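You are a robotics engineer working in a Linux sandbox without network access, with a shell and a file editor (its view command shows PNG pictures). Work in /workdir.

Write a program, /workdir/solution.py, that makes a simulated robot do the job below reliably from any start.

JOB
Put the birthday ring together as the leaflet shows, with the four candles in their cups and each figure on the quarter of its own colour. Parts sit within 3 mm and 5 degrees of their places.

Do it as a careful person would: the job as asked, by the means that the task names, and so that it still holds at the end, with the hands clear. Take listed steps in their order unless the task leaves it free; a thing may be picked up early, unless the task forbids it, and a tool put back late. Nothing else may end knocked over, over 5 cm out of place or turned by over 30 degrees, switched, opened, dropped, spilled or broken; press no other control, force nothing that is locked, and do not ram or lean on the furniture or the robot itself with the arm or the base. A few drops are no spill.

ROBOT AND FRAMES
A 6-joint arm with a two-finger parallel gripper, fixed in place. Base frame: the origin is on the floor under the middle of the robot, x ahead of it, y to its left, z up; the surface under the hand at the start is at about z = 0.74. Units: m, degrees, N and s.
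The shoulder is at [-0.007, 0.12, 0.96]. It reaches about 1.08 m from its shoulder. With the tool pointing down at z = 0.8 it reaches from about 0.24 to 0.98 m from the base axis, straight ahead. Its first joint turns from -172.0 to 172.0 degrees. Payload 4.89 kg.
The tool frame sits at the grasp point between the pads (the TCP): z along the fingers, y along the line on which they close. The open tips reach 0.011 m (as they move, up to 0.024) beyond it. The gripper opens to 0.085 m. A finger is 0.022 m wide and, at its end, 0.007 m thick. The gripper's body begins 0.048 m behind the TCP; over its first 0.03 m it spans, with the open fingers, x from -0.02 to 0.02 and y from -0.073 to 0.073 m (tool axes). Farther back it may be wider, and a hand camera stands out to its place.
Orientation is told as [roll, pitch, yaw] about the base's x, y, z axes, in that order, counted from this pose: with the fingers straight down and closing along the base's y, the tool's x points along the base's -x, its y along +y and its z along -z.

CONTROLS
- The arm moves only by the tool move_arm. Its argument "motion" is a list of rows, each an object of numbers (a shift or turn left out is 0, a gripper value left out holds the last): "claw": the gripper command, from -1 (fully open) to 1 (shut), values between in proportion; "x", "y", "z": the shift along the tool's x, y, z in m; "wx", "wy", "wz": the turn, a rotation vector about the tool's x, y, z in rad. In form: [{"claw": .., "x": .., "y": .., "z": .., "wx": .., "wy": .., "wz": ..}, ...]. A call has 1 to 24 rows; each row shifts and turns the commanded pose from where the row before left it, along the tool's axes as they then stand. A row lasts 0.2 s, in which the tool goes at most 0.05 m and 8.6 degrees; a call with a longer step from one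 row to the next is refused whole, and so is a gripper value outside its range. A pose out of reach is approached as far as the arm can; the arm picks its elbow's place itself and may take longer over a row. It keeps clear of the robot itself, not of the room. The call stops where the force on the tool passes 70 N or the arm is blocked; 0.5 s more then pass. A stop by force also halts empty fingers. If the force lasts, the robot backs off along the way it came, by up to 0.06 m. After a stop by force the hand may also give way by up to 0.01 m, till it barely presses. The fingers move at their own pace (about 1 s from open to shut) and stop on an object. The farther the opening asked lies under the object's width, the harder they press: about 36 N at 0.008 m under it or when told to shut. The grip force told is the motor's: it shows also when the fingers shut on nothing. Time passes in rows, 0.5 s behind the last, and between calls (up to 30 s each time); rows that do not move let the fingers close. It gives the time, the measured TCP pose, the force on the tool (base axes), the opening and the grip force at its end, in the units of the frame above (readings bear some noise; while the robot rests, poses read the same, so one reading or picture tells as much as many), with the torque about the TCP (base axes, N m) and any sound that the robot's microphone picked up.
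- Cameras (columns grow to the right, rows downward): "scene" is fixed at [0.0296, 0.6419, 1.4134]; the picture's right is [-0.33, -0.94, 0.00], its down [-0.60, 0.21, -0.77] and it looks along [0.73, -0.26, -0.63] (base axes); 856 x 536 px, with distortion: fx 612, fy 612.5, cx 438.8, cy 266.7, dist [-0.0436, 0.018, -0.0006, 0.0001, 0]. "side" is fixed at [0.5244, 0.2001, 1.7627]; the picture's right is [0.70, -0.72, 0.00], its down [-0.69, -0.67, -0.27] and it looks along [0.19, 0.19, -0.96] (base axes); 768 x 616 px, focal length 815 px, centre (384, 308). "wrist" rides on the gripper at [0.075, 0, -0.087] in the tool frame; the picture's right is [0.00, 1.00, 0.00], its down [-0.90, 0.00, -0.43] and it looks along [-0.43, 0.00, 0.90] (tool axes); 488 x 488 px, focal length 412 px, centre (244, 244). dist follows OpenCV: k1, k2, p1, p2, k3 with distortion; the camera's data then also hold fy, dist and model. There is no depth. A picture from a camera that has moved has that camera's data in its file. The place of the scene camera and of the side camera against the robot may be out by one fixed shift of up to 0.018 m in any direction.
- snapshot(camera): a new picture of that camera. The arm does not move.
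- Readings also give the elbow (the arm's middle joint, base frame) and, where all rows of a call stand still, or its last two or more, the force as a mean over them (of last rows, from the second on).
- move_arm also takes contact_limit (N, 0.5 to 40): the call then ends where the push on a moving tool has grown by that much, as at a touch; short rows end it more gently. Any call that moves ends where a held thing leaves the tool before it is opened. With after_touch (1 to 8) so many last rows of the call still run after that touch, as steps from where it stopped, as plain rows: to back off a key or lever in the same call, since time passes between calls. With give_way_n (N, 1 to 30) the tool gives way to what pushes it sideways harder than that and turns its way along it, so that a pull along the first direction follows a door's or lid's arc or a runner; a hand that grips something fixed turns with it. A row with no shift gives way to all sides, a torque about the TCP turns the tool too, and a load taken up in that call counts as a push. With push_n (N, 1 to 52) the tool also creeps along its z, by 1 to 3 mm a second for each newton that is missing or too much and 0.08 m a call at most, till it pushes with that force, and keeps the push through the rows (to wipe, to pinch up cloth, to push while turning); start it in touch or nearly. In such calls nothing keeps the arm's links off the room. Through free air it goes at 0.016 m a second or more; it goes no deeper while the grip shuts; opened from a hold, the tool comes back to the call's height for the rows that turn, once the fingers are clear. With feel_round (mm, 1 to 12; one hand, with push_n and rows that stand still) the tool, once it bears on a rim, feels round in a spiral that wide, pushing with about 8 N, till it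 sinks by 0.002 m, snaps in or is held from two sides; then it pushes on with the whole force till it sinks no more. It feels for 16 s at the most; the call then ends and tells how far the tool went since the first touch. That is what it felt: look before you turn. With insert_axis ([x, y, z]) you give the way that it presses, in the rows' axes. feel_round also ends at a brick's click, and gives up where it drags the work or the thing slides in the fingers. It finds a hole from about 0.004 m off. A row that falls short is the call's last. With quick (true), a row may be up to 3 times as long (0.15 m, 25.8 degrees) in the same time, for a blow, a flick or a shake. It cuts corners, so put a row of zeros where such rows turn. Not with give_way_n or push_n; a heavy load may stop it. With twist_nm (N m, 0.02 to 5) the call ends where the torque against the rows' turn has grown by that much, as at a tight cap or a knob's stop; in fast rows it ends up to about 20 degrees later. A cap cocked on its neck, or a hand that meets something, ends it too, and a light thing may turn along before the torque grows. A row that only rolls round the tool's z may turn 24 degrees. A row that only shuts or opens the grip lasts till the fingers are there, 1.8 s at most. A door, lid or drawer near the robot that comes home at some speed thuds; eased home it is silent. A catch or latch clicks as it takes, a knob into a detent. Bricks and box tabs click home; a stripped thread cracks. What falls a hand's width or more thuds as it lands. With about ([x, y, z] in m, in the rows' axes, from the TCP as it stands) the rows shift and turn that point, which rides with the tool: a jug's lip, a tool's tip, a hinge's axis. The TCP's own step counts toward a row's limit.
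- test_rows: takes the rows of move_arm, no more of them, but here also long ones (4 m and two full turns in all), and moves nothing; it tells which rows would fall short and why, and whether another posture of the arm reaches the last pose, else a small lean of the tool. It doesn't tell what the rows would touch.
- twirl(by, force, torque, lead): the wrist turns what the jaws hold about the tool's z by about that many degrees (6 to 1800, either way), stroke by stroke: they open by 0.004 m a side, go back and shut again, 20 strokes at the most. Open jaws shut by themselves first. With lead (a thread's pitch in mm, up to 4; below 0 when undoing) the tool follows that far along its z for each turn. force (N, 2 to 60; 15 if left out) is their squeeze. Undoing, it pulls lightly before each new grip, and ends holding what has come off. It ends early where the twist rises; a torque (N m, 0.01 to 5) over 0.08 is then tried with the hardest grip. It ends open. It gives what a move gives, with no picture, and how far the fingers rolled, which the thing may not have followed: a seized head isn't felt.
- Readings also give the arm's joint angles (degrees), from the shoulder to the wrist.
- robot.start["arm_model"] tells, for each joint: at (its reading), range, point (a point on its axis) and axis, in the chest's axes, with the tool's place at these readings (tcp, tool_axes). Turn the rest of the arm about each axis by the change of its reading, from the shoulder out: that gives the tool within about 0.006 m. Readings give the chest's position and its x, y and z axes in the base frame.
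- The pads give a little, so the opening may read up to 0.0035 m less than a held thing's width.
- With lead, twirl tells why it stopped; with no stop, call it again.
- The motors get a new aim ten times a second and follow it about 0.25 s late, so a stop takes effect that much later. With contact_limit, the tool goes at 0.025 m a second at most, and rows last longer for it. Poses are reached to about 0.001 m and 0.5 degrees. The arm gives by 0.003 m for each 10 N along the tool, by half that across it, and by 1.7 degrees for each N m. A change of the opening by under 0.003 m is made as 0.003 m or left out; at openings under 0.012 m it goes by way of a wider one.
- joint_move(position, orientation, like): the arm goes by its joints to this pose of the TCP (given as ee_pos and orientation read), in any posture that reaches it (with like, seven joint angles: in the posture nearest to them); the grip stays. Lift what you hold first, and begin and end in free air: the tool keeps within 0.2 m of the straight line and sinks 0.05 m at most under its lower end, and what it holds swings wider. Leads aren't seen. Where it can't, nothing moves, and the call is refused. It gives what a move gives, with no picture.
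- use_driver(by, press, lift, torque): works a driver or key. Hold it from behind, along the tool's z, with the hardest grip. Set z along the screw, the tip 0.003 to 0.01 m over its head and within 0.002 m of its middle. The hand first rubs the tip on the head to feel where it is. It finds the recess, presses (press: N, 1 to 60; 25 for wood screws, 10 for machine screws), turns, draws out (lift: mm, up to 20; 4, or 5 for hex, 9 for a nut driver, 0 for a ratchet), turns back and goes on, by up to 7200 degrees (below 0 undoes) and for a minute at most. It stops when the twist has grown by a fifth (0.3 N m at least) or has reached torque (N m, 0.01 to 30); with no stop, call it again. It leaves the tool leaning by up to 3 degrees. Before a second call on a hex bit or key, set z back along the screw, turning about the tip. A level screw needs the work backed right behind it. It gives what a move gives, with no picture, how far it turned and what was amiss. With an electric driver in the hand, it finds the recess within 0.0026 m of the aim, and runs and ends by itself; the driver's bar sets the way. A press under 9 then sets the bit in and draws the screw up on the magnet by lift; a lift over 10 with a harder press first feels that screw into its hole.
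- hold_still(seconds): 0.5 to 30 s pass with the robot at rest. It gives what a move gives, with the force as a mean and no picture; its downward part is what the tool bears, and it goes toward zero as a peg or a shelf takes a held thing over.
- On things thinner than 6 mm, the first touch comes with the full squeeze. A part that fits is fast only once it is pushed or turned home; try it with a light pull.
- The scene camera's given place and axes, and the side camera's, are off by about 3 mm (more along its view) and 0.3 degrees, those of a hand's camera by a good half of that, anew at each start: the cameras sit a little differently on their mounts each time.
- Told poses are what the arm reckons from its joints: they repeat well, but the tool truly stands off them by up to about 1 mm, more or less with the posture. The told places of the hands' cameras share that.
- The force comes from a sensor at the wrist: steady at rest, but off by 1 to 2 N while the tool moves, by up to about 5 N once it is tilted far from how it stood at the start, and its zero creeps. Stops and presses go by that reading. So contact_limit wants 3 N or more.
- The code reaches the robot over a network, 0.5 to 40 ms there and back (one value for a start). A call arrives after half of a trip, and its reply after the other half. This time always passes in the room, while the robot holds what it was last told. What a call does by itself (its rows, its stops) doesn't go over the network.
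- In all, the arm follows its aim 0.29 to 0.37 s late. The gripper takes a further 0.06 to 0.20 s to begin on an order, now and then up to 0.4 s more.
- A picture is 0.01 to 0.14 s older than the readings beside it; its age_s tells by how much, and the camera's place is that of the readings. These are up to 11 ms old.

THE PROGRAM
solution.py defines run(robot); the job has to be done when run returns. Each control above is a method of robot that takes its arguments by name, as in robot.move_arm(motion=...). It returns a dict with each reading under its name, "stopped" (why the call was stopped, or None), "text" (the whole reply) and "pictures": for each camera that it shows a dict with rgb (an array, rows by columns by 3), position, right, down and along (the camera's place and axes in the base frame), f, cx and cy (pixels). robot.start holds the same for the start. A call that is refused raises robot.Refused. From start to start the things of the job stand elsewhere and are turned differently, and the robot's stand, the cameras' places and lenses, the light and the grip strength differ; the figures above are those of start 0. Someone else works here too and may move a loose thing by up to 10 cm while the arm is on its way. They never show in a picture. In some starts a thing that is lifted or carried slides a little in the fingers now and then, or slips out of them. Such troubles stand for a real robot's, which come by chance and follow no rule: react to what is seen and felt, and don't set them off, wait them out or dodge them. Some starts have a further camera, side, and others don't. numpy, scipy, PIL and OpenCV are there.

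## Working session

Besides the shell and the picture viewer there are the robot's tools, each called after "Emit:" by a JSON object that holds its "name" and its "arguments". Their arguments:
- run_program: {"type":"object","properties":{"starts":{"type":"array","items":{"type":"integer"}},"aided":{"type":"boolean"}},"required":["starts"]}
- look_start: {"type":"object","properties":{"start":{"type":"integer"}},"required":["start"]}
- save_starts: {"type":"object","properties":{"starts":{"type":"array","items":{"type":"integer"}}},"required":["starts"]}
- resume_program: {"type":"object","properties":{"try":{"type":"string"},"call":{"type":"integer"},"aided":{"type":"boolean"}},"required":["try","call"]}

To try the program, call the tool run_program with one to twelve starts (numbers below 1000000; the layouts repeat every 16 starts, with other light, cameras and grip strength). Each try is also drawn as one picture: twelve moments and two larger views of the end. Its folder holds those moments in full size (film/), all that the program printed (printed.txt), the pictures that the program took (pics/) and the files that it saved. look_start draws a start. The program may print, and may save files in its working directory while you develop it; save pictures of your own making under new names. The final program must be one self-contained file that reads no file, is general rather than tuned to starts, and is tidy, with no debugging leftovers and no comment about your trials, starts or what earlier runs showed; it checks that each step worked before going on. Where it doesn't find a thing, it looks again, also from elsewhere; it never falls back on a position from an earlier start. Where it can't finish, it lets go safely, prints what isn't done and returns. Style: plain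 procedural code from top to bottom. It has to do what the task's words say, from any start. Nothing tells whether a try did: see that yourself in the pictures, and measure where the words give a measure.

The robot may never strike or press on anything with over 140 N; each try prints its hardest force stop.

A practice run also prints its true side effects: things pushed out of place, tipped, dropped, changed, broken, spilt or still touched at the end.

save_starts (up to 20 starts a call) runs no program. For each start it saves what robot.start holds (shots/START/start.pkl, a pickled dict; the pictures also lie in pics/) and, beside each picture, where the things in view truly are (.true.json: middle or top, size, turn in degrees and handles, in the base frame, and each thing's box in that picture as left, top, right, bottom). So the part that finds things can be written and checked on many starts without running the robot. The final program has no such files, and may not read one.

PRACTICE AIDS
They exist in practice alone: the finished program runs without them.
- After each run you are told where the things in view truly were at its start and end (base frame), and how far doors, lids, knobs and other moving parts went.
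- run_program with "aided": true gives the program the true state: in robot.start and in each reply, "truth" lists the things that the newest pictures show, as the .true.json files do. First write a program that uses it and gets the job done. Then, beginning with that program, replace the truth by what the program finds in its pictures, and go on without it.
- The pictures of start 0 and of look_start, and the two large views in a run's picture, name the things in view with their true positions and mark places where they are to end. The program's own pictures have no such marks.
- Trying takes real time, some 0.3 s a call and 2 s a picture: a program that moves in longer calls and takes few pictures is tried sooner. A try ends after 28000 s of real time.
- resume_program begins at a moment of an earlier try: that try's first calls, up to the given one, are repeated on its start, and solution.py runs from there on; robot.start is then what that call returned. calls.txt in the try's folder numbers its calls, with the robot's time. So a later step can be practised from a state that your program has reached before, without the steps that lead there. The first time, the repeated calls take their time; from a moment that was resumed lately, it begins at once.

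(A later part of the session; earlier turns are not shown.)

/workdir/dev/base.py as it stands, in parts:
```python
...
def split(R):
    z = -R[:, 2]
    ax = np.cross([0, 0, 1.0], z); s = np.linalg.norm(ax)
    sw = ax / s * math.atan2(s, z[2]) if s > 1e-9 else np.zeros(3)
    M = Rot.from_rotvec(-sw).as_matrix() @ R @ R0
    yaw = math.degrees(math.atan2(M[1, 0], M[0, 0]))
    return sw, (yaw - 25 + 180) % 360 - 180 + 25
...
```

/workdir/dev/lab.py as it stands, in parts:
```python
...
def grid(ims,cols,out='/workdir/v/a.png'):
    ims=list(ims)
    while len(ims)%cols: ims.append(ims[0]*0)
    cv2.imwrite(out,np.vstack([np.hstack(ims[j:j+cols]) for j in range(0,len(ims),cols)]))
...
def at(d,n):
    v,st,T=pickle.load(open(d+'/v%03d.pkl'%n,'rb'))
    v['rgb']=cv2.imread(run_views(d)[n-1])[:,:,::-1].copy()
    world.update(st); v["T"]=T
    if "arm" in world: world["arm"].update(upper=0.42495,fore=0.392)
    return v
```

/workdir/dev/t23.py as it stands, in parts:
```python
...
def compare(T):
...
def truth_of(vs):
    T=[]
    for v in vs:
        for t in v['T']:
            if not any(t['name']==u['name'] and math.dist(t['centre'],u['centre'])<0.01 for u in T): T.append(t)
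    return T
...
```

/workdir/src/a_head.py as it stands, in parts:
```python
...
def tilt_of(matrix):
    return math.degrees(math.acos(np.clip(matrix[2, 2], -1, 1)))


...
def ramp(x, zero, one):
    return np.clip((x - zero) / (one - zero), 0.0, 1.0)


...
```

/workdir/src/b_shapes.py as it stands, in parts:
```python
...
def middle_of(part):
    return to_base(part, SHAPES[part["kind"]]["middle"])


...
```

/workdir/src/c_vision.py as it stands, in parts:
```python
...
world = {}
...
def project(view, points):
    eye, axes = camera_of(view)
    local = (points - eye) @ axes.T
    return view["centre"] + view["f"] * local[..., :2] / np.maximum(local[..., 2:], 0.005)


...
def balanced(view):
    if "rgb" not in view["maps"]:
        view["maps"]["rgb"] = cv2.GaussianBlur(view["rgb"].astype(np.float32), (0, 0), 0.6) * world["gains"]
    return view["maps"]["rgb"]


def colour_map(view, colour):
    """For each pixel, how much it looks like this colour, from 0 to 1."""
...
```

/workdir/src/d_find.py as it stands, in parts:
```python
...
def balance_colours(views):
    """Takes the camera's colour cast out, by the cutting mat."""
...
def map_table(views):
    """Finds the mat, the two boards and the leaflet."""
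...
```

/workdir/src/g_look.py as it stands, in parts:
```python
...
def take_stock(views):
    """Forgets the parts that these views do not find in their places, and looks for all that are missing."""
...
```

```bash
cd /workdir && cat src/h_ring.py src/i_job.py
```

```text
# ---------------------------------------------------------------- the ring and the steps of the leaflet

STEPS = ([("quarter", colour) for colour in RING_ORDER] + [("cup", colour) for colour in RING_ORDER]
         + [(FIGURE_OF[colour], colour) for colour in RING_ORDER] + [("candle", colour) for colour in RING_ORDER])
CANDLE_SEAT, CUP_RIM = 0.004, 0.012


def step_name(step):
    return "the %s quarter" % step[1] if step[0] == "quarter" else "the %s on the %s quarter" % step


def suits(part, step):
    return part["kind"] == step[0] and (step[0] != "quarter" or part["colour"] == step[1])


def placed(step):
    """The part with which this step is done, or None."""
    return next((part for part in world["parts"] if part.get("step") == step), None)


def quarter_seat(colour):
    """Where a quarter belongs: the first on the site, the others with the socket on the tail before it."""
    index = RING_ORDER.index(colour)
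    if index == 0:
        return world["site"]
    first, before = placed(STEPS[0]), placed(STEPS[index - 1])
    if first is None or before is None:
        return None
    socket = to_base(before, RING_MIDDLE * heading(135))
    tail = to_base(first, RING_MIDDLE * heading(135 + 90 * index))
    R = about_z(bearing(socket - tail))
    p = (socket + tail) / 2 - R @ SHAPES["quarter"]["foot"] if index == 3 else socket - R @ (RING_MIDDLE * heading(45))
    return dict(p=np.append(p[:2], world["table"]), R=R)


def seat_for(step):
    """The pose in which a step leaves its part, or None while what it goes into is not there."""
    kind, colour = step
    if kind == "quarter":
        return quarter_seat(colour)
    below = placed(("cup" if kind == "candle" else "quarter", colour))
    if below is None:
        return None
    if kind == "candle":
        return dict(p=below["p"] + CANDLE_SEAT * UP, R=np.eye(3))
    hole = heading(CUP_HOLE_ANGLE if kind == "cup" else FIGURE_HOLE_ANGLE)
    return dict(p=to_base(below, RING_MIDDLE * hole + RING_HEIGHT * UP), R=np.eye(3))


def sits_in(part, seat):
    if part["kind"] == "quarter":
        return (np.linalg.norm(middle_of(part) - to_base(seat, SHAPES["quarter"]["middle"])) < 0.0028
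                and np.linalg.norm(turn_vector(part["R"].T @ seat["R"])) < math.radians(3))
    return np.linalg.norm(part["p"] - seat["p"]) < 0.0026 and tilt_of(part["R"]) < 4.5


def review():
    """Notes of every part which step it fulfils, if any."""
    red = quarter_of("red")
    if red is not None and red is not world["held"] and world["site"] is not None and lies_flat(red):
        joined = any(other["kind"] == "quarter" and level_distance(other["p"], red["p"]) < 0.004
                     for other in others_than(red))
        if joined or level_distance(red["p"], world["site"]["p"]) < 0.02:
            world["site"] = dict(p=red["p"], R=red["R"])
    for part in world["parts"]:
        part["step"] = None
    for step in STEPS:
        seat = seat_for(step)
        for part in standing_parts():
            if seat is not None and suits(part, step) and not part.get("lost") and sits_in(part, seat):
                part["step"] = step


def lies_flat(quarter):
    return tilt_of(quarter["R"]) < 1.5 and abs(quarter["p"][2] - world["table"]) < 0.002


def follow_ring(views):
    """Measures the ring again, as one piece and then quarter by quarter, and moves what it carries along."""
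    quarters = [placed(step) for step in STEPS[:4] if placed(step) is not None]
    if not quarters:
        return
    trials, others = [dict(quarter) for quarter in quarters], others_than(*quarters)
    share = fit_part(trials[0], views, [4, 4, 0, 0, 0, 2], others, (14, 10, 7, 5, 3, 2), joined=trials[1:])
    log("  ring share %.2f seen %d" % (share, trials[0]["seen"]), [((middle_of(t) - middle_of(q))[:2] * 1000).round(1).tolist() for t, q in zip(trials, quarters)])  # DEV
    if trials[0]["seen"] < 30:
        return
    if share < 0.4:
        raise lose(min(quarters, key=lambda quarter: level_distance(middle_of(quarter), world["at"])), "has moved")
    for quarter, trial in zip(quarters, trials):
        fit_part(trial, views, [0.4, 0.4, 0, 0, 0, 0.3], others + [t for t in trials if t is not trial], (3, 2, 2))
        riders = [part for part in world["parts"] if part.get("step") and part["step"][1] == quarter["colour"]]
        move_along(riders, quarter, trial)
    log("   ", [truth_error(q)[9:] for q in quarters])  # DEV


def seen_in_seat(part, seat, views):
    """Whether the views show the part sitting home in this seat; if so, that is where it is taken to be."""
    trial = dict(part, p=seat["p"], R=seat["R"], sunk=part["kind"] != "quarter")
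    if not views:
        return False
    level = dict(trial)
    freedom = [2, 2, 3, 1.5, 1.5, 2] if part["kind"] == "quarter" else [0.5, 0.5, 4, 3, 3, 0]
    share = fit_part(trial, views, freedom, others_than(part), (10, 7, 5, 3, 2, 2))
    log("  seat", pose_text(trial), "share %.2f seen %d" % (share, trial["seen"]), ((trial["p"] - seat["p"]) * 1000).round(2), truth_error(trial))  # DEV
    if share < 0.5 or not sits_in(trial, seat):
        return False
    freedom = [2, 2, 0, 0, 0, 2] if part["kind"] == "quarter" else [0.4, 0.4, 0, 0, 0, 0]
    fit_part(level, views, freedom, others_than(part), (8, 5, 3, 2, 2))
    part.update(level)
    return True


def inspect_ring(robot):
    """Looks at the finished ring from all round; says whether every part sits home."""
    views = []
    for angle in (-135, -45, 45, 135):
        centre = placed(STEPS[0])["p"]
        views += look_round(robot, centre + 0.04 * heading(bearing(centre) + angle) + 0.03 * UP, ((angle, 0),), 0.3)
    follow_ring(views)
    review()
    for step in STEPS:
        part = placed(step)
        if part is not None and step != STEPS[0] and not seen_in_seat(part, seat_for(step), nearest_views(views, part)):
            raise lose(part, "does not sit home")
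    return all(placed(step) is not None for step in STEPS)


# ---------------------------------------------------------------- picking up

def choose_part(robot, step):
    """The loose part to take for a step, its grip, and whether that grip can bring it to its seat."""
    seat = seat_for(step)
    loose = [part for part in standing_parts() if suits(part, step) and not part.get("step")]
    if not loose:
        survey(robot, wide=True)
        raise Trouble("there was no part in sight for %s" % step_name(step))
    for part in loose:
        if not (part.get("sunk") or part["kind"] == "quarter" and tilt_of(part["R"]) < 0.5):
            examine(robot, part)
            loose = [part] if choose_grip(part, None)[1] is not None else loose
            break
    for target in (seat, None):
        (cost, grip), part = min(((choose_grip(part, target), part) for part in loose), key=lambda pair: pair[0][0])
        if grip is not None:
            log("STEP", step, pose_text(part), "cost %.2f" % cost, grip, target is not None, "seat", seat["p"].round(4), "time", world["time"], round(time.process_time()))  # DEV
            return part, grip, target is not None
    raise lose(part, "cannot be gripped where it lies")


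def pick_up(robot, part, grip):
    width = width_of(part)
    for _ in range(3):
        p, R = grip_pose(part, grip)
        above = look_from(robot, p - 0.065 * R[:, 2], R, max(0.06, width + FINGER_ROOM))
        if not refit(part, [above]):
            raise lose(part, "is not where it was")
        if np.linalg.norm(grip_pose(part, grip)[0] - p) < 0.005:
            break
    p, R = grip_pose(part, grip)
    move_to(robot, p - 0.04 * R[:, 2], R, width + FINGER_ROOM)
    world["failed_grips"].append((middle_of(part), grip))
    if feel_to(robot, p, R, 5, 0.004) and np.linalg.norm(world["at"] - p) > 0.002:
        raise lose(part, "was not free for the fingers")
    close = take_picture(robot)
    if not refit(part, [above, close], 2.0):
        raise lose(part, "is not between the fingers")
    miss = world["at"] - grip_pose(part, grip)[0]
    if np.linalg.norm(miss[:2]) > 0.0009:
        move_to(robot, world["aim"][0] - miss * [1, 1, 0], R)
    in_hand = relative(dict(part, sunk=False), world["at"], world["axes"])
    set_opening(robot, width - 0.008)
    if abs(world["opening"] - width) > 0.004:
        set_opening(robot, width + FINGER_ROOM)
        raise lose(part, "did not come between the fingers")
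    world["failed_grips"].pop()
    if part.get("sunk"):
        part["home"] = dict(p=part["p"], R=part["R"])
    world.update(held=part, held_width=world["opening"], in_hand=in_hand, gripped=in_hand["R"], misses=0)
    log("  gripped", (to_base(in_hand, SHAPES[part["kind"]]["foot"]) * 1000).round(2), world["opening"])  # DEV
    way = UP if lies(part) or part["kind"] == "quarter" else part["R"][:, 2]
    feel_to(robot, world["aim"][0] + 0.034 * way, R, 25, 0.004)


def measure_in_hand(view):
    """Measures how the part sits in the fingers; says whether it has slid in them."""
    views, before = [seen_from_tool(view)], world["in_hand"]
    kept, slid, slid_share = dict(before), before, 0.0
    freedom = [1.5, 1.5, 0.2, 0, 0.3, 2] if before["kind"] == "quarter" else [0.5, 1.2, 0.2, 0.7, 0.5, 0.7]
    kept_share = fit_part(kept, views, freedom, spans=(10, 8, 6, 4, 3, 2, 2)[0 if before["kind"] == "candle" else 2:])
    down = -UP @ world["axes"]
    for sink, tip in ((0, 0), (6, 0), (0, 8), (0, -8), (12, 0), (-6, 0), (0, 18), (0, -18), (20, 0)):
        trial = carried_to(before, sink * MM * down, turn([0, math.radians(tip), 0]))
        share = fit_part(trial, views, [4, 1.5, 5, 1.5, 5, 2], spans=(14, 10, 7, 5, 3, 2, 2))
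        if share > slid_share + 0.05 and trial["seen"] > 0.5 * kept["seen"]:
            slid, slid_share = trial, share
        if max(kept_share, slid_share) > 0.72:
            break
    skin = SHAPES[before["kind"]]["skin"]
    apart = np.linalg.norm(project(views[0], to_base(slid, skin)) - project(views[0], to_base(before, skin)), axis=1)
    has_slid = slid_share > max(0.55, kept_share + 0.15) and apart.mean() > 3.5
    foot = SHAPES[before["kind"]]["foot"]  # DEV
    log("  in hand", name_of(kept), "kept %.2f seen %d" % (kept_share, kept["seen"]), (to_base(kept, foot) * 1000).round(2), np.degrees(turn_vector(kept["R"] @ before["R"].T)).round(2), truth_error(carried_to(kept, *tool_of(view))), "| free %.2f" % slid_share, (to_base(slid, foot) * 1000).round(2), np.degrees(turn_vector(slid["R"] @ before["R"].T)).round(2), "apart %.1f" % apart.mean(), "SLID" * int(has_slid))  # DEV
    if max(kept_share, slid_share) < 0.35:
        raise Trouble("the %s is not seen in the fingers" % name_of(before))
    world["in_hand"] = slid if has_slid else kept
    return has_slid


def gauge_by_touch(robot, R):
    """Feels on the mat how far a turned part stands out of the fingers, which one picture tells only roughly."""
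    in_hand = world["in_hand"]
    foot = SHAPES[in_hand["kind"]]["foot"]
    p = place_for(in_hand, dict(p=world["site"]["p"] - foot, R=np.eye(3)), R)
    if clearance(p, R, world["opening"], standing_parts()) < 0.006:
        p = place_for(in_hand, dict(p=free_spot() - foot, R=np.eye(3)), R)
    travel(robot, raised(p + 0.03 * UP, R, 0.0), R)
    touched = feel_to(robot, p - 0.012 * UP, R, 3.5, 0.0015)
    ray = middle_of(in_hand) - CAMERA_AT
    felt = carried_to(in_hand, touched * ray * (p[2] - world["at"][2]) / (R @ ray)[2], np.eye(3))
    straight = dict(felt, R=world["gripped"], p=to_base(felt, foot) - world["gripped"] @ foot)
    move_to(robot, p + 0.035 * UP, R)
    view = take_picture(robot)
    shares = [fit_part(part, [seen_from_tool(view)], [2, 1.2, 0.2, 1, 1.5, 1], spans=(10, 7, 5, 3, 2, 2))
              for part in (straight, felt)]
    world["in_hand"] = felt if shares[1] > shares[0] + 0.1 else straight
    log("  gauged", shares, (to_base(world["in_hand"], foot) * 1000).round(2), truth_error(carried_to(world["in_hand"], *tool_of(view))))  # DEV


# ---------------------------------------------------------------- setting in

def setting_pose(seat):
    """The tool's pose that puts the part in the hand into this seat."""
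    cost, yaw = best_setting(world["in_hand"], seat, standing_parts())
    if cost == math.inf:
        world["misses"] = MOST_MISSES
        raise Trouble("the %s cannot be set in as it is held" % name_of(world["held"]))
    return tool_for(world["in_hand"], seat, yaw)


def looking_place(seat, p, R):
    """A place for the TCP from which the part is seen against the bare mat, and the ring beside it."""
    in_hand = world["in_hand"]
    if placed(STEPS[0]) is None:
        place = p + 0.05 * UP
    elif in_hand["kind"] == "quarter":
        place = to_base(seat, RING_MIDDLE * heading(45)) - 0.085 * seat["R"][:, 1] - 0.04 * R[:, 0]
        place[2] = p[2] + 0.06
    else:
        ray = R @ unit(middle_of(in_hand) - CAMERA_AT)
        place = placed(STEPS[0])["p"] - R @ middle_of(in_hand) - 0.05 * ray
        place[2] = p[2] + 0.036
    for _ in range(12):
        if clearance(place, R, world["opening"], standing_parts(), in_hand) > 0.014:
            break
        place = place + 0.01 * UP
    return raised(place, R, 0.0)


def line_up(robot, seat, R):
    """Brings the part exactly over its seat. The motors leave out tiny steps, so each goes by a short detour."""
    for attempt in range(7):
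        miss = (world["at"] - place_for(world["in_hand"], seat, world["axes"])) * [1, 1, 0]
        twist = turn_vector(world["axes"] @ R.T)[2] if world["in_hand"]["kind"] == "quarter" else 0.0
        log("  line", (miss[:2] * 1000).round(2), round(math.degrees(twist), 2))  # DEV
        if np.linalg.norm(miss) < 0.00035 and abs(twist) < math.radians(0.2):
            return
        p, Q = world["aim"][0] - 0.8 * miss, turn(-0.8 * twist * UP) @ world["aim"][1]
        detour = about_z(math.copysign(2.0, twist)) if abs(twist) > math.radians(0.12) else np.eye(3)
        send(robot, [(p + 0.004 * heading(45 + 110 * attempt), detour @ Q), (p, Q)])


def depth_of(part):
    """How far a part goes down from its first touch till it is home."""
    if part["kind"] == "quarter":
        return RING_HEIGHT
    return (CUP_RIM - CANDLE_SEAT) * (part["kind"] == "candle") - SHAPES[part["kind"]]["foot"][2]


def press_home(robot, seat):
    """Lowers the part into its seat by feel; says whether it went home."""
    home = place_for(world["in_hand"], seat, world["axes"])[2]
    quarter = world["in_hand"]["kind"] == "quarter"
    for limit in (4, 7 if quarter else 10):
        feel_to(robot, np.append(world["aim"][0][:2], home - 0.012), world["aim"][1], limit, 0.0013)
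        log("SET", name_of(world["held"]), limit, "left", ((world["at"] - place_for(world["in_hand"], seat, world["axes"])) * 1000).round(2), "F", world["force"])  # DEV
        if world["at"][2] - home < 0.0012:
            return True
    if world["at"][2] - home > 0.004 and (world["misses"] > 1 or not quarter):
        begun = world["at"][2] - home < depth_of(world["held"]) - 0.002
        move_to(robot, *world["aim"], push_n=10, feel_round=1.5 if begun else 3,
                insert_axis=[float(v) for v in -UP @ world["axes"]])
        log("FELT left", ((world["at"][2] - home) * 1000).round(2))  # DEV
    return world["at"][2] - home < 0.003


def let_go(robot):
    """Opens the fingers a little and draws the hand back."""
    part = world["held"]
    part.update(carried_to(world["in_hand"], world["at"], world["axes"]), home=part.get("home"))
    world["held"] = None
    set_opening(robot, world["held_width"] + 0.014)
    draw_back(robot)


def draw_back(robot):
    p, R = world["aim"]
    back = p - 0.065 * R[:, 2]
    send(robot, path_between(p, R, back, R, 0.015)[1:] + [(back, R)])


def set_in(robot, step):
    part = world["held"]
    depth = depth_of(part)
    p, R = setting_pose(seat_for(step))
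    far = look_from(robot, looking_place(seat_for(step), p, R), R)
    has_slid = measure_in_hand(far)
    follow_ring([far])
    if part["kind"] != "quarter" and (has_slid or world["misses"] > 0):
        gauge_by_touch(robot, setting_pose(seat_for(step))[1])
    p, R = setting_pose(seat_for(step))
    travel(robot, p + (depth + 0.018) * UP, R)
    if feel_to(robot, p + (depth + 0.0035) * UP, R, 4, 0.003):
        raise Trouble("the %s touched something over its seat" % name_of(part))
    near = take_picture(robot)
    follow_ring([far, near])
    if part["kind"] == "candle":
        refit(placed(("cup", step[1])), [far, near], 0.4)
    seat = seat_for(step)
    line_up(robot, seat, tool_for(world["in_hand"], seat, angles_of(R)[2])[1])
    if not press_home(robot, seat):
        raise Trouble("the %s did not go home" % name_of(part))
    let_go(robot)
    after = take_picture(robot)
    follow_ring([after])
    if not seen_in_seat(part, seat_for(step), [after]):
        raise lose(part, "does not sit home")
    part["step"] = step


# ---------------------------------------------------------------- putting a part aside

def free_spot():
    """A roomy place on the mat, well within reach and clear of the ring's site."""
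    spots = []
    for reach in np.arange(0.42, 0.76, 0.03):
        for angle in world["bearing"] + np.arange(-48, 49, 4):
            spot = reach * heading(angle) + world["table"] * UP
            room = min(room_for_ring(spot, standing_parts()) + RING_OUTER,
                       level_distance(spot, world["site"]["p"]) - RING_OUTER)
            spots.append((0.05 * abs(reach - 0.58) + 0.02 * level_distance(spot, world["at"]) - min(room, 0.13), tuple(spot)))
    return np.array(min(spots)[1])


def laying_pose(target):
    """A tool pose that lays the part in the hand on a free spot, so that it can be taken up for the target."""
    in_hand, spot = world["in_hand"], free_spot()
    rests = [0.0] if in_hand["kind"] == "quarter" else [tilt for tilt, _ in resting_poses(in_hand["kind"])]
    choices = []
    for lean in range(-60, 61, 2):
        tilt = tilt_of(tool_axes(0, lean) @ in_hand["R"])
        cost = min(0.3 * abs(tilt - rest) + 0.05 * rest for rest in rests) + 0.01 * abs(lean)
        choices += [(cost + 0.003 * abs(turned), bearing(spot) + turned, lean) for turned in range(-150, 181, 30)]
    best = (math.inf, None)
    for cost, yaw, lean in sorted(choices):
        if cost + 1.5 >= best[0]:
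            break
        R = tool_axes(yaw, lean)
        laid = carried_to(in_hand, np.zeros(3), R)
        p = spot - middle_of(laid) * [1, 1, 0] - to_base(laid, SHAPES[laid["kind"]]["skin"])[:, 2].min() * UP
        cost += pose_cost(p, R, in_hand, standing_parts())
        if cost < best[0]:
            cost += min(3.0, choose_grip(carried_to(in_hand, p, R), target)[0])
            best = min(best, (cost, (p, R)), key=lambda pair: pair[0])
    return best[1]


def put_aside(robot, target=None):
    """Puts the part in the hand back into its hole in the board, or else lays it on the mat."""
    part, home = world["held"], world["held"].get("home")
    if home is not None and best_setting(world["in_hand"], home, standing_parts())[0] < math.inf:
        part["home"] = None
        p, R = setting_pose(home)
        travel(robot, p + 0.03 * UP, R)
        feel_to(robot, p + 0.018 * UP, R, 4, 0.003)
        line_up(robot, home, R)
        if not press_home(robot, home):
            raise Trouble("the %s did not go back into its hole" % name_of(part))
    else:
        pose = laying_pose(target)
        if pose is None:
            raise Trouble("there is no place to lay the %s" % name_of(part))
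        travel(robot, pose[0] + 0.03 * UP, pose[1])
        feel_to(robot, pose[0] - 0.008 * UP, pose[1], 4, 0.002)
    let_go(robot)
    part["lost"] = True


# ---------------------------------------------------------------- the job

MOST_MISSES, MOST_TROUBLES, MOST_SECONDS = 4, 12, 1200


def back_off(robot):
    """Takes the hand into free air after something went wrong."""
    if world["held"] is None:
        draw_back(robot)
    else:
        world["misses"] += 1
        feel_to(robot, world["aim"][0] + 0.035 * UP, world["aim"][1], 25, 0.004)


def next_step():
    return next((step for step in STEPS if placed(step) is None), None)


def carry_on(robot):
    """Does the next thing that is to be done; says whether the ring is finished."""
    if any(part.get("lost") for part in standing_parts()) or world["site"] is None and not all_found():
        search(robot)
    step, red = next_step(), quarter_of("red")
    if step is None:
        return inspect_ring(robot)
    if world["held"] is not None:
        if suits(world["held"], step) and world["misses"] < MOST_MISSES:
            set_in(robot, step)
        else:
            put_aside(robot)
    elif red is not None and lies_flat(red) and world["calibrations"] < 1 + (step != STEPS[0]):
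        calibrate_camera(robot, red)
    else:
        if red is not None and step == STEPS[0]:
            world["site"] = choose_site()
        part, grip, direct = choose_part(robot, step)
        pick_up(robot, part, grip)
        if not direct:
            put_aside(robot, seat_for(step))
    return False


def leave(robot):
    """Puts down what is still in the hand, and raises the hand clear of the work."""
    for _ in range(3):
        try:
            if world["held"] is not None:
                put_aside(robot)
            yaw = bearing(world["at"])
            travel(robot, 0.42 * heading(yaw) + (world["table"] + 0.3) * UP, tool_axes(yaw), FULL_OPENING)
            return
        except (Trouble, robot.Refused) as trouble:
            print("On leaving: %s." % trouble)


def run(robot):
    world.update(mount=np.zeros(6), gains=np.ones(3, np.float32), table=0.74, bias=np.zeros(3), offsets=[],
                 boards=[], leaflet=None, parts=[], held=None, site=None, calibrations=0, failed_grips=[])
    measure_arm(robot.start)
    take_readings(robot.start)
    world["aim"] = (world["at"], world["axes"])
    world["bearing"] = work_bearing(robot.start["pictures"]["scene"])
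    world["map_corner"] = 0.75 * heading(world["bearing"])[:2] - CELL * CELLS / 2
    survey(robot)
    troubles, troubled, finished = [], False, False
    while not finished and troubles.count(next_step()) < MOST_TROUBLES and world["time"] < MOST_SECONDS:
        try:
            if troubled:
                troubled = False
                back_off(robot)
            finished = carry_on(robot)
        except (Trouble, robot.Refused) as trouble:
            print("Trouble: %s." % trouble)
            log("TROUBLE", trouble, world["time"])  # DEV
            troubles.append(next_step())
            troubled = True
    leave(robot)
    undone = [step_name(step) for step in STEPS if placed(step) is None]
    print("The ring is finished." if finished else "Not done: %s." % (", ".join(undone) or "the last check"))
```

```bash
cd /workdir && cat dev/devhead.py dev/lab.py dev/t23.py dev/tr.sh dev/ed.py dev/x_probe.py dev/t21.py
```

```text
import pickle, time
np.set_printoptions(suppress=True, linewidth=200)
_LOG = open("log.txt", "w")
_N = [0]
_TRUTH = {}
def log(*a):
    print(*a, file=_LOG, flush=True)
def extra(reply):
    known = ("t:", "ee_pos", "orientation", "ft_force", "torque", "grip_width", "grasp_force", "joint", "elbow", "chest")
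    return " | ".join(l for l in reply["text"].split("\n") if not l.startswith(known))
def keep_view(view, reply):
    _N[0] += 1
    view["n"] = _N[0]
    log(" picture", _N[0])
    T = reply.get("truth")
    if T is not None:
        _TRUTH["old"] = [t for t in _TRUTH.get("now", []) + _TRUTH.get("old", []) if not any(t["name"] == u["name"] and math.dist(t["centre"], u["centre"]) < 0.02 for u in T)][:60]
        _TRUTH["now"] = T
    st = {k: v for k, v in world.items() if k not in ("searched", "on_table", "offsets", "survey")}
    pickle.dump((dict(view, rgb=None, maps={}), st, T), open("v%03d.pkl" % _N[0], "wb"))
def pose_text(part):
    return "%s p %s tilt %.1f yaw %.2f" % (name_of(part), part["p"].round(4), tilt_of(part["R"]), bearing(part["R"][:, 0 if part["kind"] == "quarter" else 2]))
def truth_error(part):
    T = [t for t in _TRUTH.get("now", []) + _TRUTH.get("old", []) if t["name"].endswith(part["kind"])]
    if not T:
        return ""
    c = to_base(part, np.array([0, 0.0805, 0.011])) if part["kind"] == "quarter" else middle_of(part)
    t = min(T, key=lambda t: np.linalg.norm(c - t["centre"]))
    return "TRUE err %s tilt %s yaw %s" % (((c - t["centre"]) * 1000).round(1), t["tilt"], t["yaw"])
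import sys,pickle,glob,json,time,os
src=''.join(open(f).read() for f in sorted(glob.glob('/workdir/src/*.py')))
exec(compile(src,'all_src','exec'))
open('/workdir/dev/all_src','w').write(src)
np.set_printoptions(precision=4,suppress=True,linewidth=160)
world.update(mount=np.zeros(6),gains=np.ones(3,np.float32),table=0.74)
def load(f,opening=0.085):
    return make_view(pickle.load(open(f,'rb'))['pictures']['wrist'],opening)
def true_quarter(t,colour):
    R=about_z(t['yaw']); c=np.array(t['centre'])
    return new_part('quarter',colour,c-R@np.array([0,0.0805,0.011]),R)
def draw(view,parts,scale=2,crop=None,span=3,fingers=False):
    im=cv2.resize(np.ascontiguousarray(view['rgb'][:,:,::-1]),None,fx=scale,fy=scale,interpolation=cv2.INTER_CUBIC)
    if fingers:
        cs,_=cv2.findContours(cv2.resize(finger_mask(view),None,fx=scale,fy=scale),cv2.RETR_LIST,cv2.CHAIN_APPROX_NONE); cv2.drawContours(im,cs,-1,(255,255,0),1)
    for part in parts:
        pts,px,n,s=visible_contour(view,part,[o for o in parts if o is not part])
        if not len(px): continue
        m,t=find_edges(view,part['colour'],px,n,s,span)
        for a,b,c in zip(px,m,t):
            cv2.circle(im,tuple(int(v) for v in ((a+0.5)*scale-0.5)*8),8 if scale>1.2 else 4,(255,255,255) if abs(b)<1.2 and c>0.1 else (255,0,255),-1,shift=3)
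    if crop is not None:
        c=(project(view,middle_of(parts[0]))*scale).astype(int); h=int(crop*scale)
        im=cv2.copyMakeBorder(im,h,h,h,h,0); c=np.clip(c,0,488*scale-1).astype(int); im=im[c[1]:c[1]+2*h,c[0]:c[0]+2*h]
    return im
def grid(ims,cols,out='/workdir/v/a.png'):
    ims=list(ims)
    while len(ims)%cols: ims.append(ims[0]*0)
    cv2.imwrite(out,np.vstack([np.hstack(ims[j:j+cols]) for j in range(0,len(ims),cols)]))
def true_parts(T):
    out=[]; cols=iter(RING_ORDER)
    for t in T:
        k=t['name'].split()[-1]
        if k=='quarter': out.append(true_quarter(t,next(cols))); continue
        pr=SHAPES[k]['profile']; a=np.radians(t['tilt'])
        q=new_part(k,COLOUR_OF[k],np.array(t['centre'])-SHAPES[k]['middle'],np.eye(3)); q['sunk']=t['foot_top_z'][0]>0.743; q['tilt']=t['tilt']
        out.append(q)
    return out
def run_views(d):
    pics=sorted(glob.glob(d+'/pics/*_wrist.png'),key=lambda p:int(os.path.basename(p).split('_')[0]))
    pics=[p for p in pics if not os.path.basename(p).startswith('000_')]
    return pics
def at(d,n):
    v,st,T=pickle.load(open(d+'/v%03d.pkl'%n,'rb'))
    v['rgb']=cv2.imread(run_views(d)[n-1])[:,:,::-1].copy()
    world.update(st); v["T"]=T
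    if "arm" in world: world["arm"].update(upper=0.42495,fore=0.392)
    return v
# replay first survey: t23.py dirs
exec(open('/workdir/dev/lab.py').read())
def log(*a): pass
def pose_text(p): return ''
def truth_error(p): return ''
def compare(T):
    res=[]
    for t in T:
        k=t['name'].split()[-1]
        c=lambda p: to_base(p,np.array([0,0.0805,0.011])) if k=='quarter' else middle_of(p)
        m=[p for p in world['parts'] if p['kind']==k and np.linalg.norm(c(p)-t['centre'])<0.009]
        if not m: res.append('MISS %s %s t%d'%(k,t['centre'],t['tilt']))
        else:
            m[0]['ok']=1
            if m[0].get('share',1)<0.72 or abs(tilt_of(m[0]['R'])-t['tilt'])>8: res.append('%s %.2f t%d/%d'%(k,m[0].get('share',1),tilt_of(m[0]['R']),t['tilt']))
    res+=['FALSE %s %s %.2f t%d'%(p['kind'],p['p'].round(3),p.get('share',1),tilt_of(p['R'])) for p in world['parts'] if not p.get('ok')]
    return res
def truth_of(vs):
    T=[]
    for v in vs:
        for t in v['T']:
            if not any(t['name']==u['name'] and math.dist(t['centre'],u['centre'])<0.01 for u in T): T.append(t)
    return T
if __name__=='__main__':
  for d in sys.argv[1:]:
    vs=[at(d,n) for n in range(1,19)]
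    balance_colours(vs); map_table(vs); t0=time.time(); take_stock(vs)
    print(d,compare(truth_of(vs)),'%.0fs'%(time.time()-t0),flush=True)
#!/bin/bash
# tr.sh dir pattern before after : compact log round a pattern
grep -v -E "^ stock|^    \[|^  line" runs/$1/log.txt | awk -v M="$5" '!/^  move/ || M' | tr '\n' '~' | sed -E 's/( picture [0-9]+~)+( picture [0-9]+~)/\2/g' | tr '~' '\n' | grep -m${6:-1} -B$3 -A$4 -E "$2" | cut -c1-${W:-210}
def sub(f,a,b,n=1):
    f='/workdir/src/'+f
    s=open(f).read(); assert s.count(a)>=1,(f,a); open(f,'w').write(s.replace(a,b) if n==0 else s.replace(a,b,n))
def between(f,a,b,new):
    f='/workdir/src/'+f
    s=open(f).read(); i=s.index(a); j=s.index(b,i) if b else len(s); open(f,'w').write(s[:i]+new+s[j:])

def upper_lean(p, R):
    arm = world["arm"]; j = posture(p, R)[3][2] - arm["foot"]
    first = posture(p, R)[1]
    out, up = j @ heading(first), j[2]; d = math.hypot(out, up)
    a, b = world["ub"]
    return math.degrees(math.atan2(out, up) - math.acos(np.clip((a*a + d*d - b*b) / (2*a*d), -1, 1)))
def run(robot):
    world.update(mount=np.zeros(6), table=0.74, bias=np.zeros(3), offsets=[], boards=[], leaflet=None, parts=[], held=None)
    measure_arm(robot.start); take_readings(robot.start)
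    model = robot.start["arm_model"]; points, axes = np.array(model["point"]), np.array(model["axis"])
    world["ub"] = [np.linalg.norm(np.cross(points[b] - points[a], axes[1])) for a, b in ((1, 3), (3, 4))]
    print(world["ub"], upper_lean(world["at"], world["axes"]), robot.start["joint angles"])
    for z, lean in ((0.78, 0), (0.9, 0), (1.01, 0), (1.1, 0), (0.8, 40), (0.9, 40)):
        out = []
        for b in (-30, -10, 10, 30, 50, 70, 90):
            poses = [(world["at"], world["axes"])] + [(r * heading(b) + z * UP, tool_axes(b, lean)) for r in np.arange(0.6, 0.19, -0.02)]
            r = robot.test_rows(motion=rows_along(poses))
            import re
            m = re.search(r"row (\d+)", r["text"])
            if m:
                k = int(m.group(1)); out.append("%d: r%.2f q1 %.0f q2 %.0f %s" % (b, np.hypot(*poses[k][0][:2]), posture(*poses[k])[1], upper_lean(*poses[k]), "B" if "body" in r["text"][:200] else r["text"][:0]))
            else:
                out.append("%d ok" % b)
        print(z, lean, " | ".join(out))
    print(r["text"][:500])
exec(open('/workdir/dev/lab.py').read())
ims=[]
for a in sys.argv[1:]:
    d,ns=a.split(':')
    for n in ns.split(','):
        v=at('runs/'+d,int(n)); ims.append(draw(v,standing_parts(),scale=1))
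grid(ims,min(4,len(ims)))
```

```bash
cd /workdir && cat > dev/t24.py <<'E'
# fallen candles: t24.py dir:a-b
exec(open('/workdir/dev/t23.py').read().split("if __name__")[0])
for arg in sys.argv[1:]:
    d,r=arg.split(':'); a,b=map(int,r.split('-'))
    vs=[at('runs/'+d,n) for n in range(a,b+1)]
    st=dict(world)
    sv=[at('runs/'+d,n) for n in range(1,19)]; balance_colours(sv); map_table(sv); on=world['on_table']; se=world['searched']; g=world['gains']; del sv
    world.update(st); world.update(on_table=on,searched=se,gains=g)
    for p in world['parts']: p.setdefault('step',None)
    world['parts']=[p for p in world['parts'] if not p.get('lost')]
    t0=time.time(); before=len(world['parts']); take_stock(vs)
    T=truth_of(vs)
    print(arg,before,len(world['parts']),[x for x in compare(T) if not x.startswith('FALSE')],[(t['name'],t['centre'],t['tilt']) for t in T if t['tilt']>20],[(p['kind'],middle_of(p).round(4),round(tilt_of(p['R'])),round(p.get('share',0),2)) for p in world['parts'] if p['kind']!='quarter' and not p.get('sunk')],'%.0fs'%(time.time()-t0),flush=True)
E
(timeout 500 python3 dev/t23.py runs/014_start{0,4,9,11} runs/015_start{2,8,12,14,25} > /tmp/t23.txt 2>&1 &) ; timeout 500 python3 dev/t24.py 013_start3:170-173 013_start3:174-191 013_start13:95-98 013_start13:99-116 013_start6:91-94 013_start6:150-153 2>&1 | tail -20; sleep 20; cat /tmp/t23.txt
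```

```text
013_start3:170-173 14 15 ['MISS candle [0.524, 0.33, 0.746] t90'] [('birthday candle', [0.524, 0.33, 0.746], 90)] [] 3s
013_start3:174-191 14 16 ['MISS candle [0.524, 0.33, 0.746] t90'] [('birthday candle', [0.524, 0.33, 0.746], 90)] [('candle', array([0.5147, 0.3221, 0.7616]), 76, np.float32(0.95))] 1s
013_start13:95-98 15 15 ['MISS candle [0.624, 0.393, 0.768] t91'] [('birthday candle', [0.624, 0.393, 0.768], 91)] [] 4s
013_start13:99-116 15 15 ['MISS candle [0.624, 0.393, 0.768] t91'] [('birthday candle', [0.624, 0.393, 0.768], 91)] [] 3s
013_start6:91-94 15 16 [] [] [] 1s
013_start6:150-153 14 16 ['candle 0.56 t71/71'] [('birthday candle', [0.682, 0.286, 0.762], 71), ('birthday candle', [0.822, 0.257, 0.746], 90)] [('candle', array([0.8221, 0.2569, 0.7461]), 90, np.float32(0.87)), ('candle', array([0.6826, 0.2867, 0.7617]), 72, np.float32(0.56))] 5s
runs/014_start0 [] 4s
runs/014_start4 [] 3s
runs/014_start9 [] 5s
runs/014_start11 [] 7s
runs/015_start2 [] 4s
runs/015_start8 [] 3s
runs/015_start12 ['MISS candle [0.967, 0.279, 0.794] t0', 'FALSE candle [0.971 0.28  0.74 ] 0.79 t0'] 5s
runs/015_start14 [] 4s
```

```bash
cd /workdir && cat > dev/t25.py <<'E'
exec(open('/workdir/dev/lab.py').read())
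ims=[]
for a in sys.argv[1:]:
    d,ns=a.split(':')
    for n in ns.split(','):
        v=at('runs/'+d,int(n)); im=np.ascontiguousarray(v['rgb'][:,:,::-1])
        for t in v['T']:
            if t['tilt']>20: cv2.circle(im,tuple(project(v,np.array(t['centre'])).astype(int)),4,(255,0,255),1)
        cv2.putText(im,d[4:]+':'+n,(5,15),0,0.5,(255,255,255)); ims.append(im)
grid(ims,min(4,len(ims)))
E
python3 dev/t25.py 013_start3:170,171,172,173 013_start13:95,96,97,98; cat /tmp/t23.txt | tail -1
```

```text
runs/015_start25 [] 4s
```

View /workdir/v/a.png

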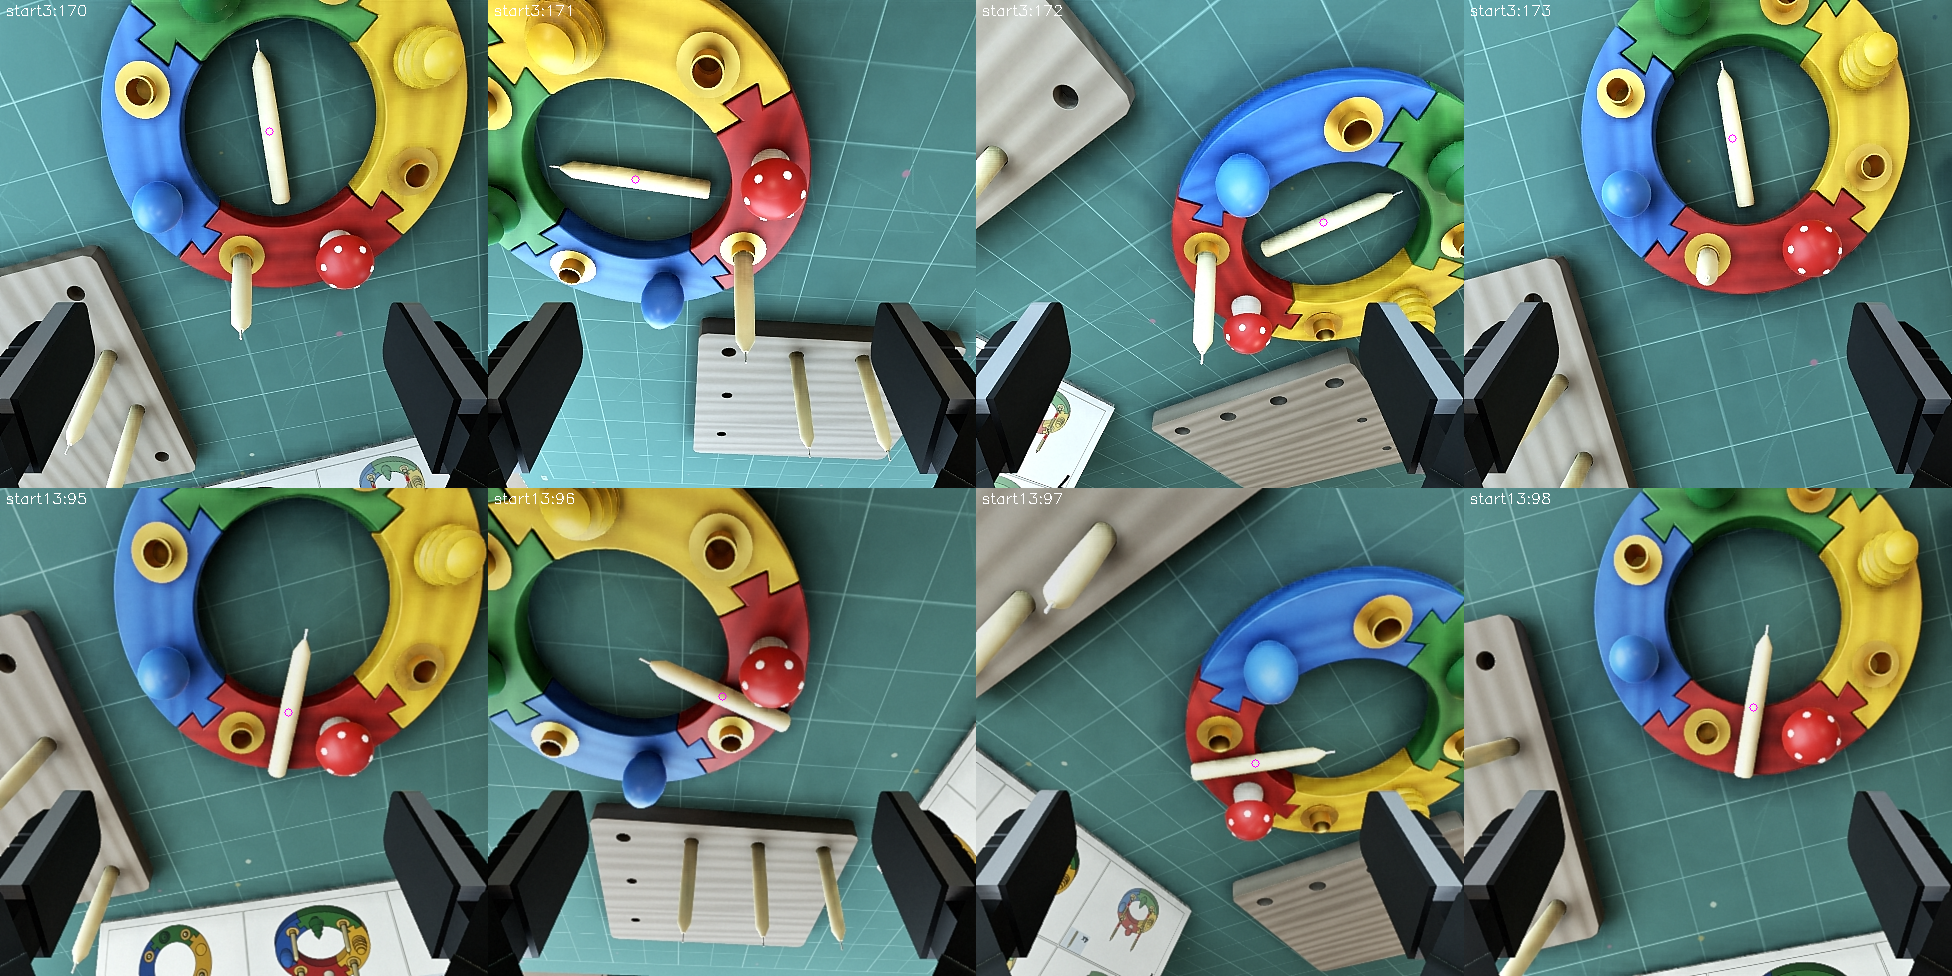

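```bash
cd /workdir && cat > dev/t26.py <<'E'
exec(open('/workdir/dev/lab.py').read())
ims=[]
for a in sys.argv[1:]:
    d,ns=a.split(':')
    for n in ns.split(','):
        v=at('runs/'+d,int(n)); rgb=balanced(v)
        m=colour_map(v,'cream'); b=ramp(v['rgb'][...,:2].min(axis=2).astype(np.float32),215,240)
        for t in v['T']:
            if t['tilt']>20:
                c=project(v,np.array(t['centre'])).astype(int)
                if 0<c.min() and c.max()<487: print(a,n,world['gains'],v['rgb'][c[1],c[0]],rgb[c[1],c[0]].round(),[x[c[1],c[0]] for x in v['maps']['hsv']])
        ims.append((np.dstack([b,m,m])*255).astype(np.uint8)[::2,::2])
grid(ims,min(8,len(ims)))
E
python3 dev/t26.py 013_start3:170,171,172,173 013_start13:95,96,97,98 015_start1:5,8 015_start2:8,9 015_start7:8,9 015_start8:8,9 015_start10:8,9 015_start12:8,9 015_start14:8,9 015_start15:8,9 015_start25:8,9 015_start100:8,9 014_start0:8,9 014_start11:8,9
```

```text
013_start3:170,171,172,173 170 [1.0562 1.     0.9577] [253 255 243] [267. 255. 232.] [np.float32(39.41303), np.float32(0.13097519), np.float32(1.0465872)]
013_start3:170,171,172,173 171 [1.0562 1.     0.9577] [254 253 224] [269. 254. 216.] [np.float32(43.00469), np.float32(0.19699287), np.float32(1.0537988)]
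013_start3:170,171,172,173 172 [1.0562 1.     0.9577] [252 255 247] [266. 255. 237.] [np.float32(37.10901), np.float32(0.11165114), np.float32(1.0444217)]
013_start3:170,171,172,173 173 [1.0562 1.     0.9577] [255 255 255] [269. 255. 244.] [np.float32(26.00285), np.float32(0.09299457), np.float32(1.0551509)]
013_start13:95,96,97,98 95 [1.0125 1.     0.9906] [239 241 225] [241. 240. 222.] [np.float32(56.839703), np.float32(0.07930712), np.float32(0.94681245)]
013_start13:95,96,97,98 96 [1.0125 1.     0.9906] [201 189 150] [203. 189. 149.] [np.float32(43.877087), np.float32(0.26906738), np.float32(0.79797333)]
013_start13:95,96,97,98 97 [1.0125 1.     0.9906] [233 236 219] [236. 235. 216.] [np.float32(58.536385), np.float32(0.08161115), np.float32(0.92446434)]
013_start13:95,96,97,98 98 [1.0125 1.     0.9906] [244 244 226] [246. 243. 223.] [np.float32(53.4536), np.float32(0.09232079), np.float32(0.96433043)]
015_start8:8,9 9 [1. 1. 1.] [230 191 187] [216. 175. 171.] [np.float32(4.7033734), np.float32(0.2092458), np.float32(0.8478419)]
015_start14:8,9 9 [1. 1. 1.] [211 204 192] [212. 202. 190.] [np.float32(31.404913), np.float32(0.103927076), np.float32(0.833003)]
015_start25:8,9 8 [1. 1. 1.] [41 47 49] [41. 47. 49.] [np.float32(194.4087), np.float32(0.16772307), np.float32(0.19224088)]
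```

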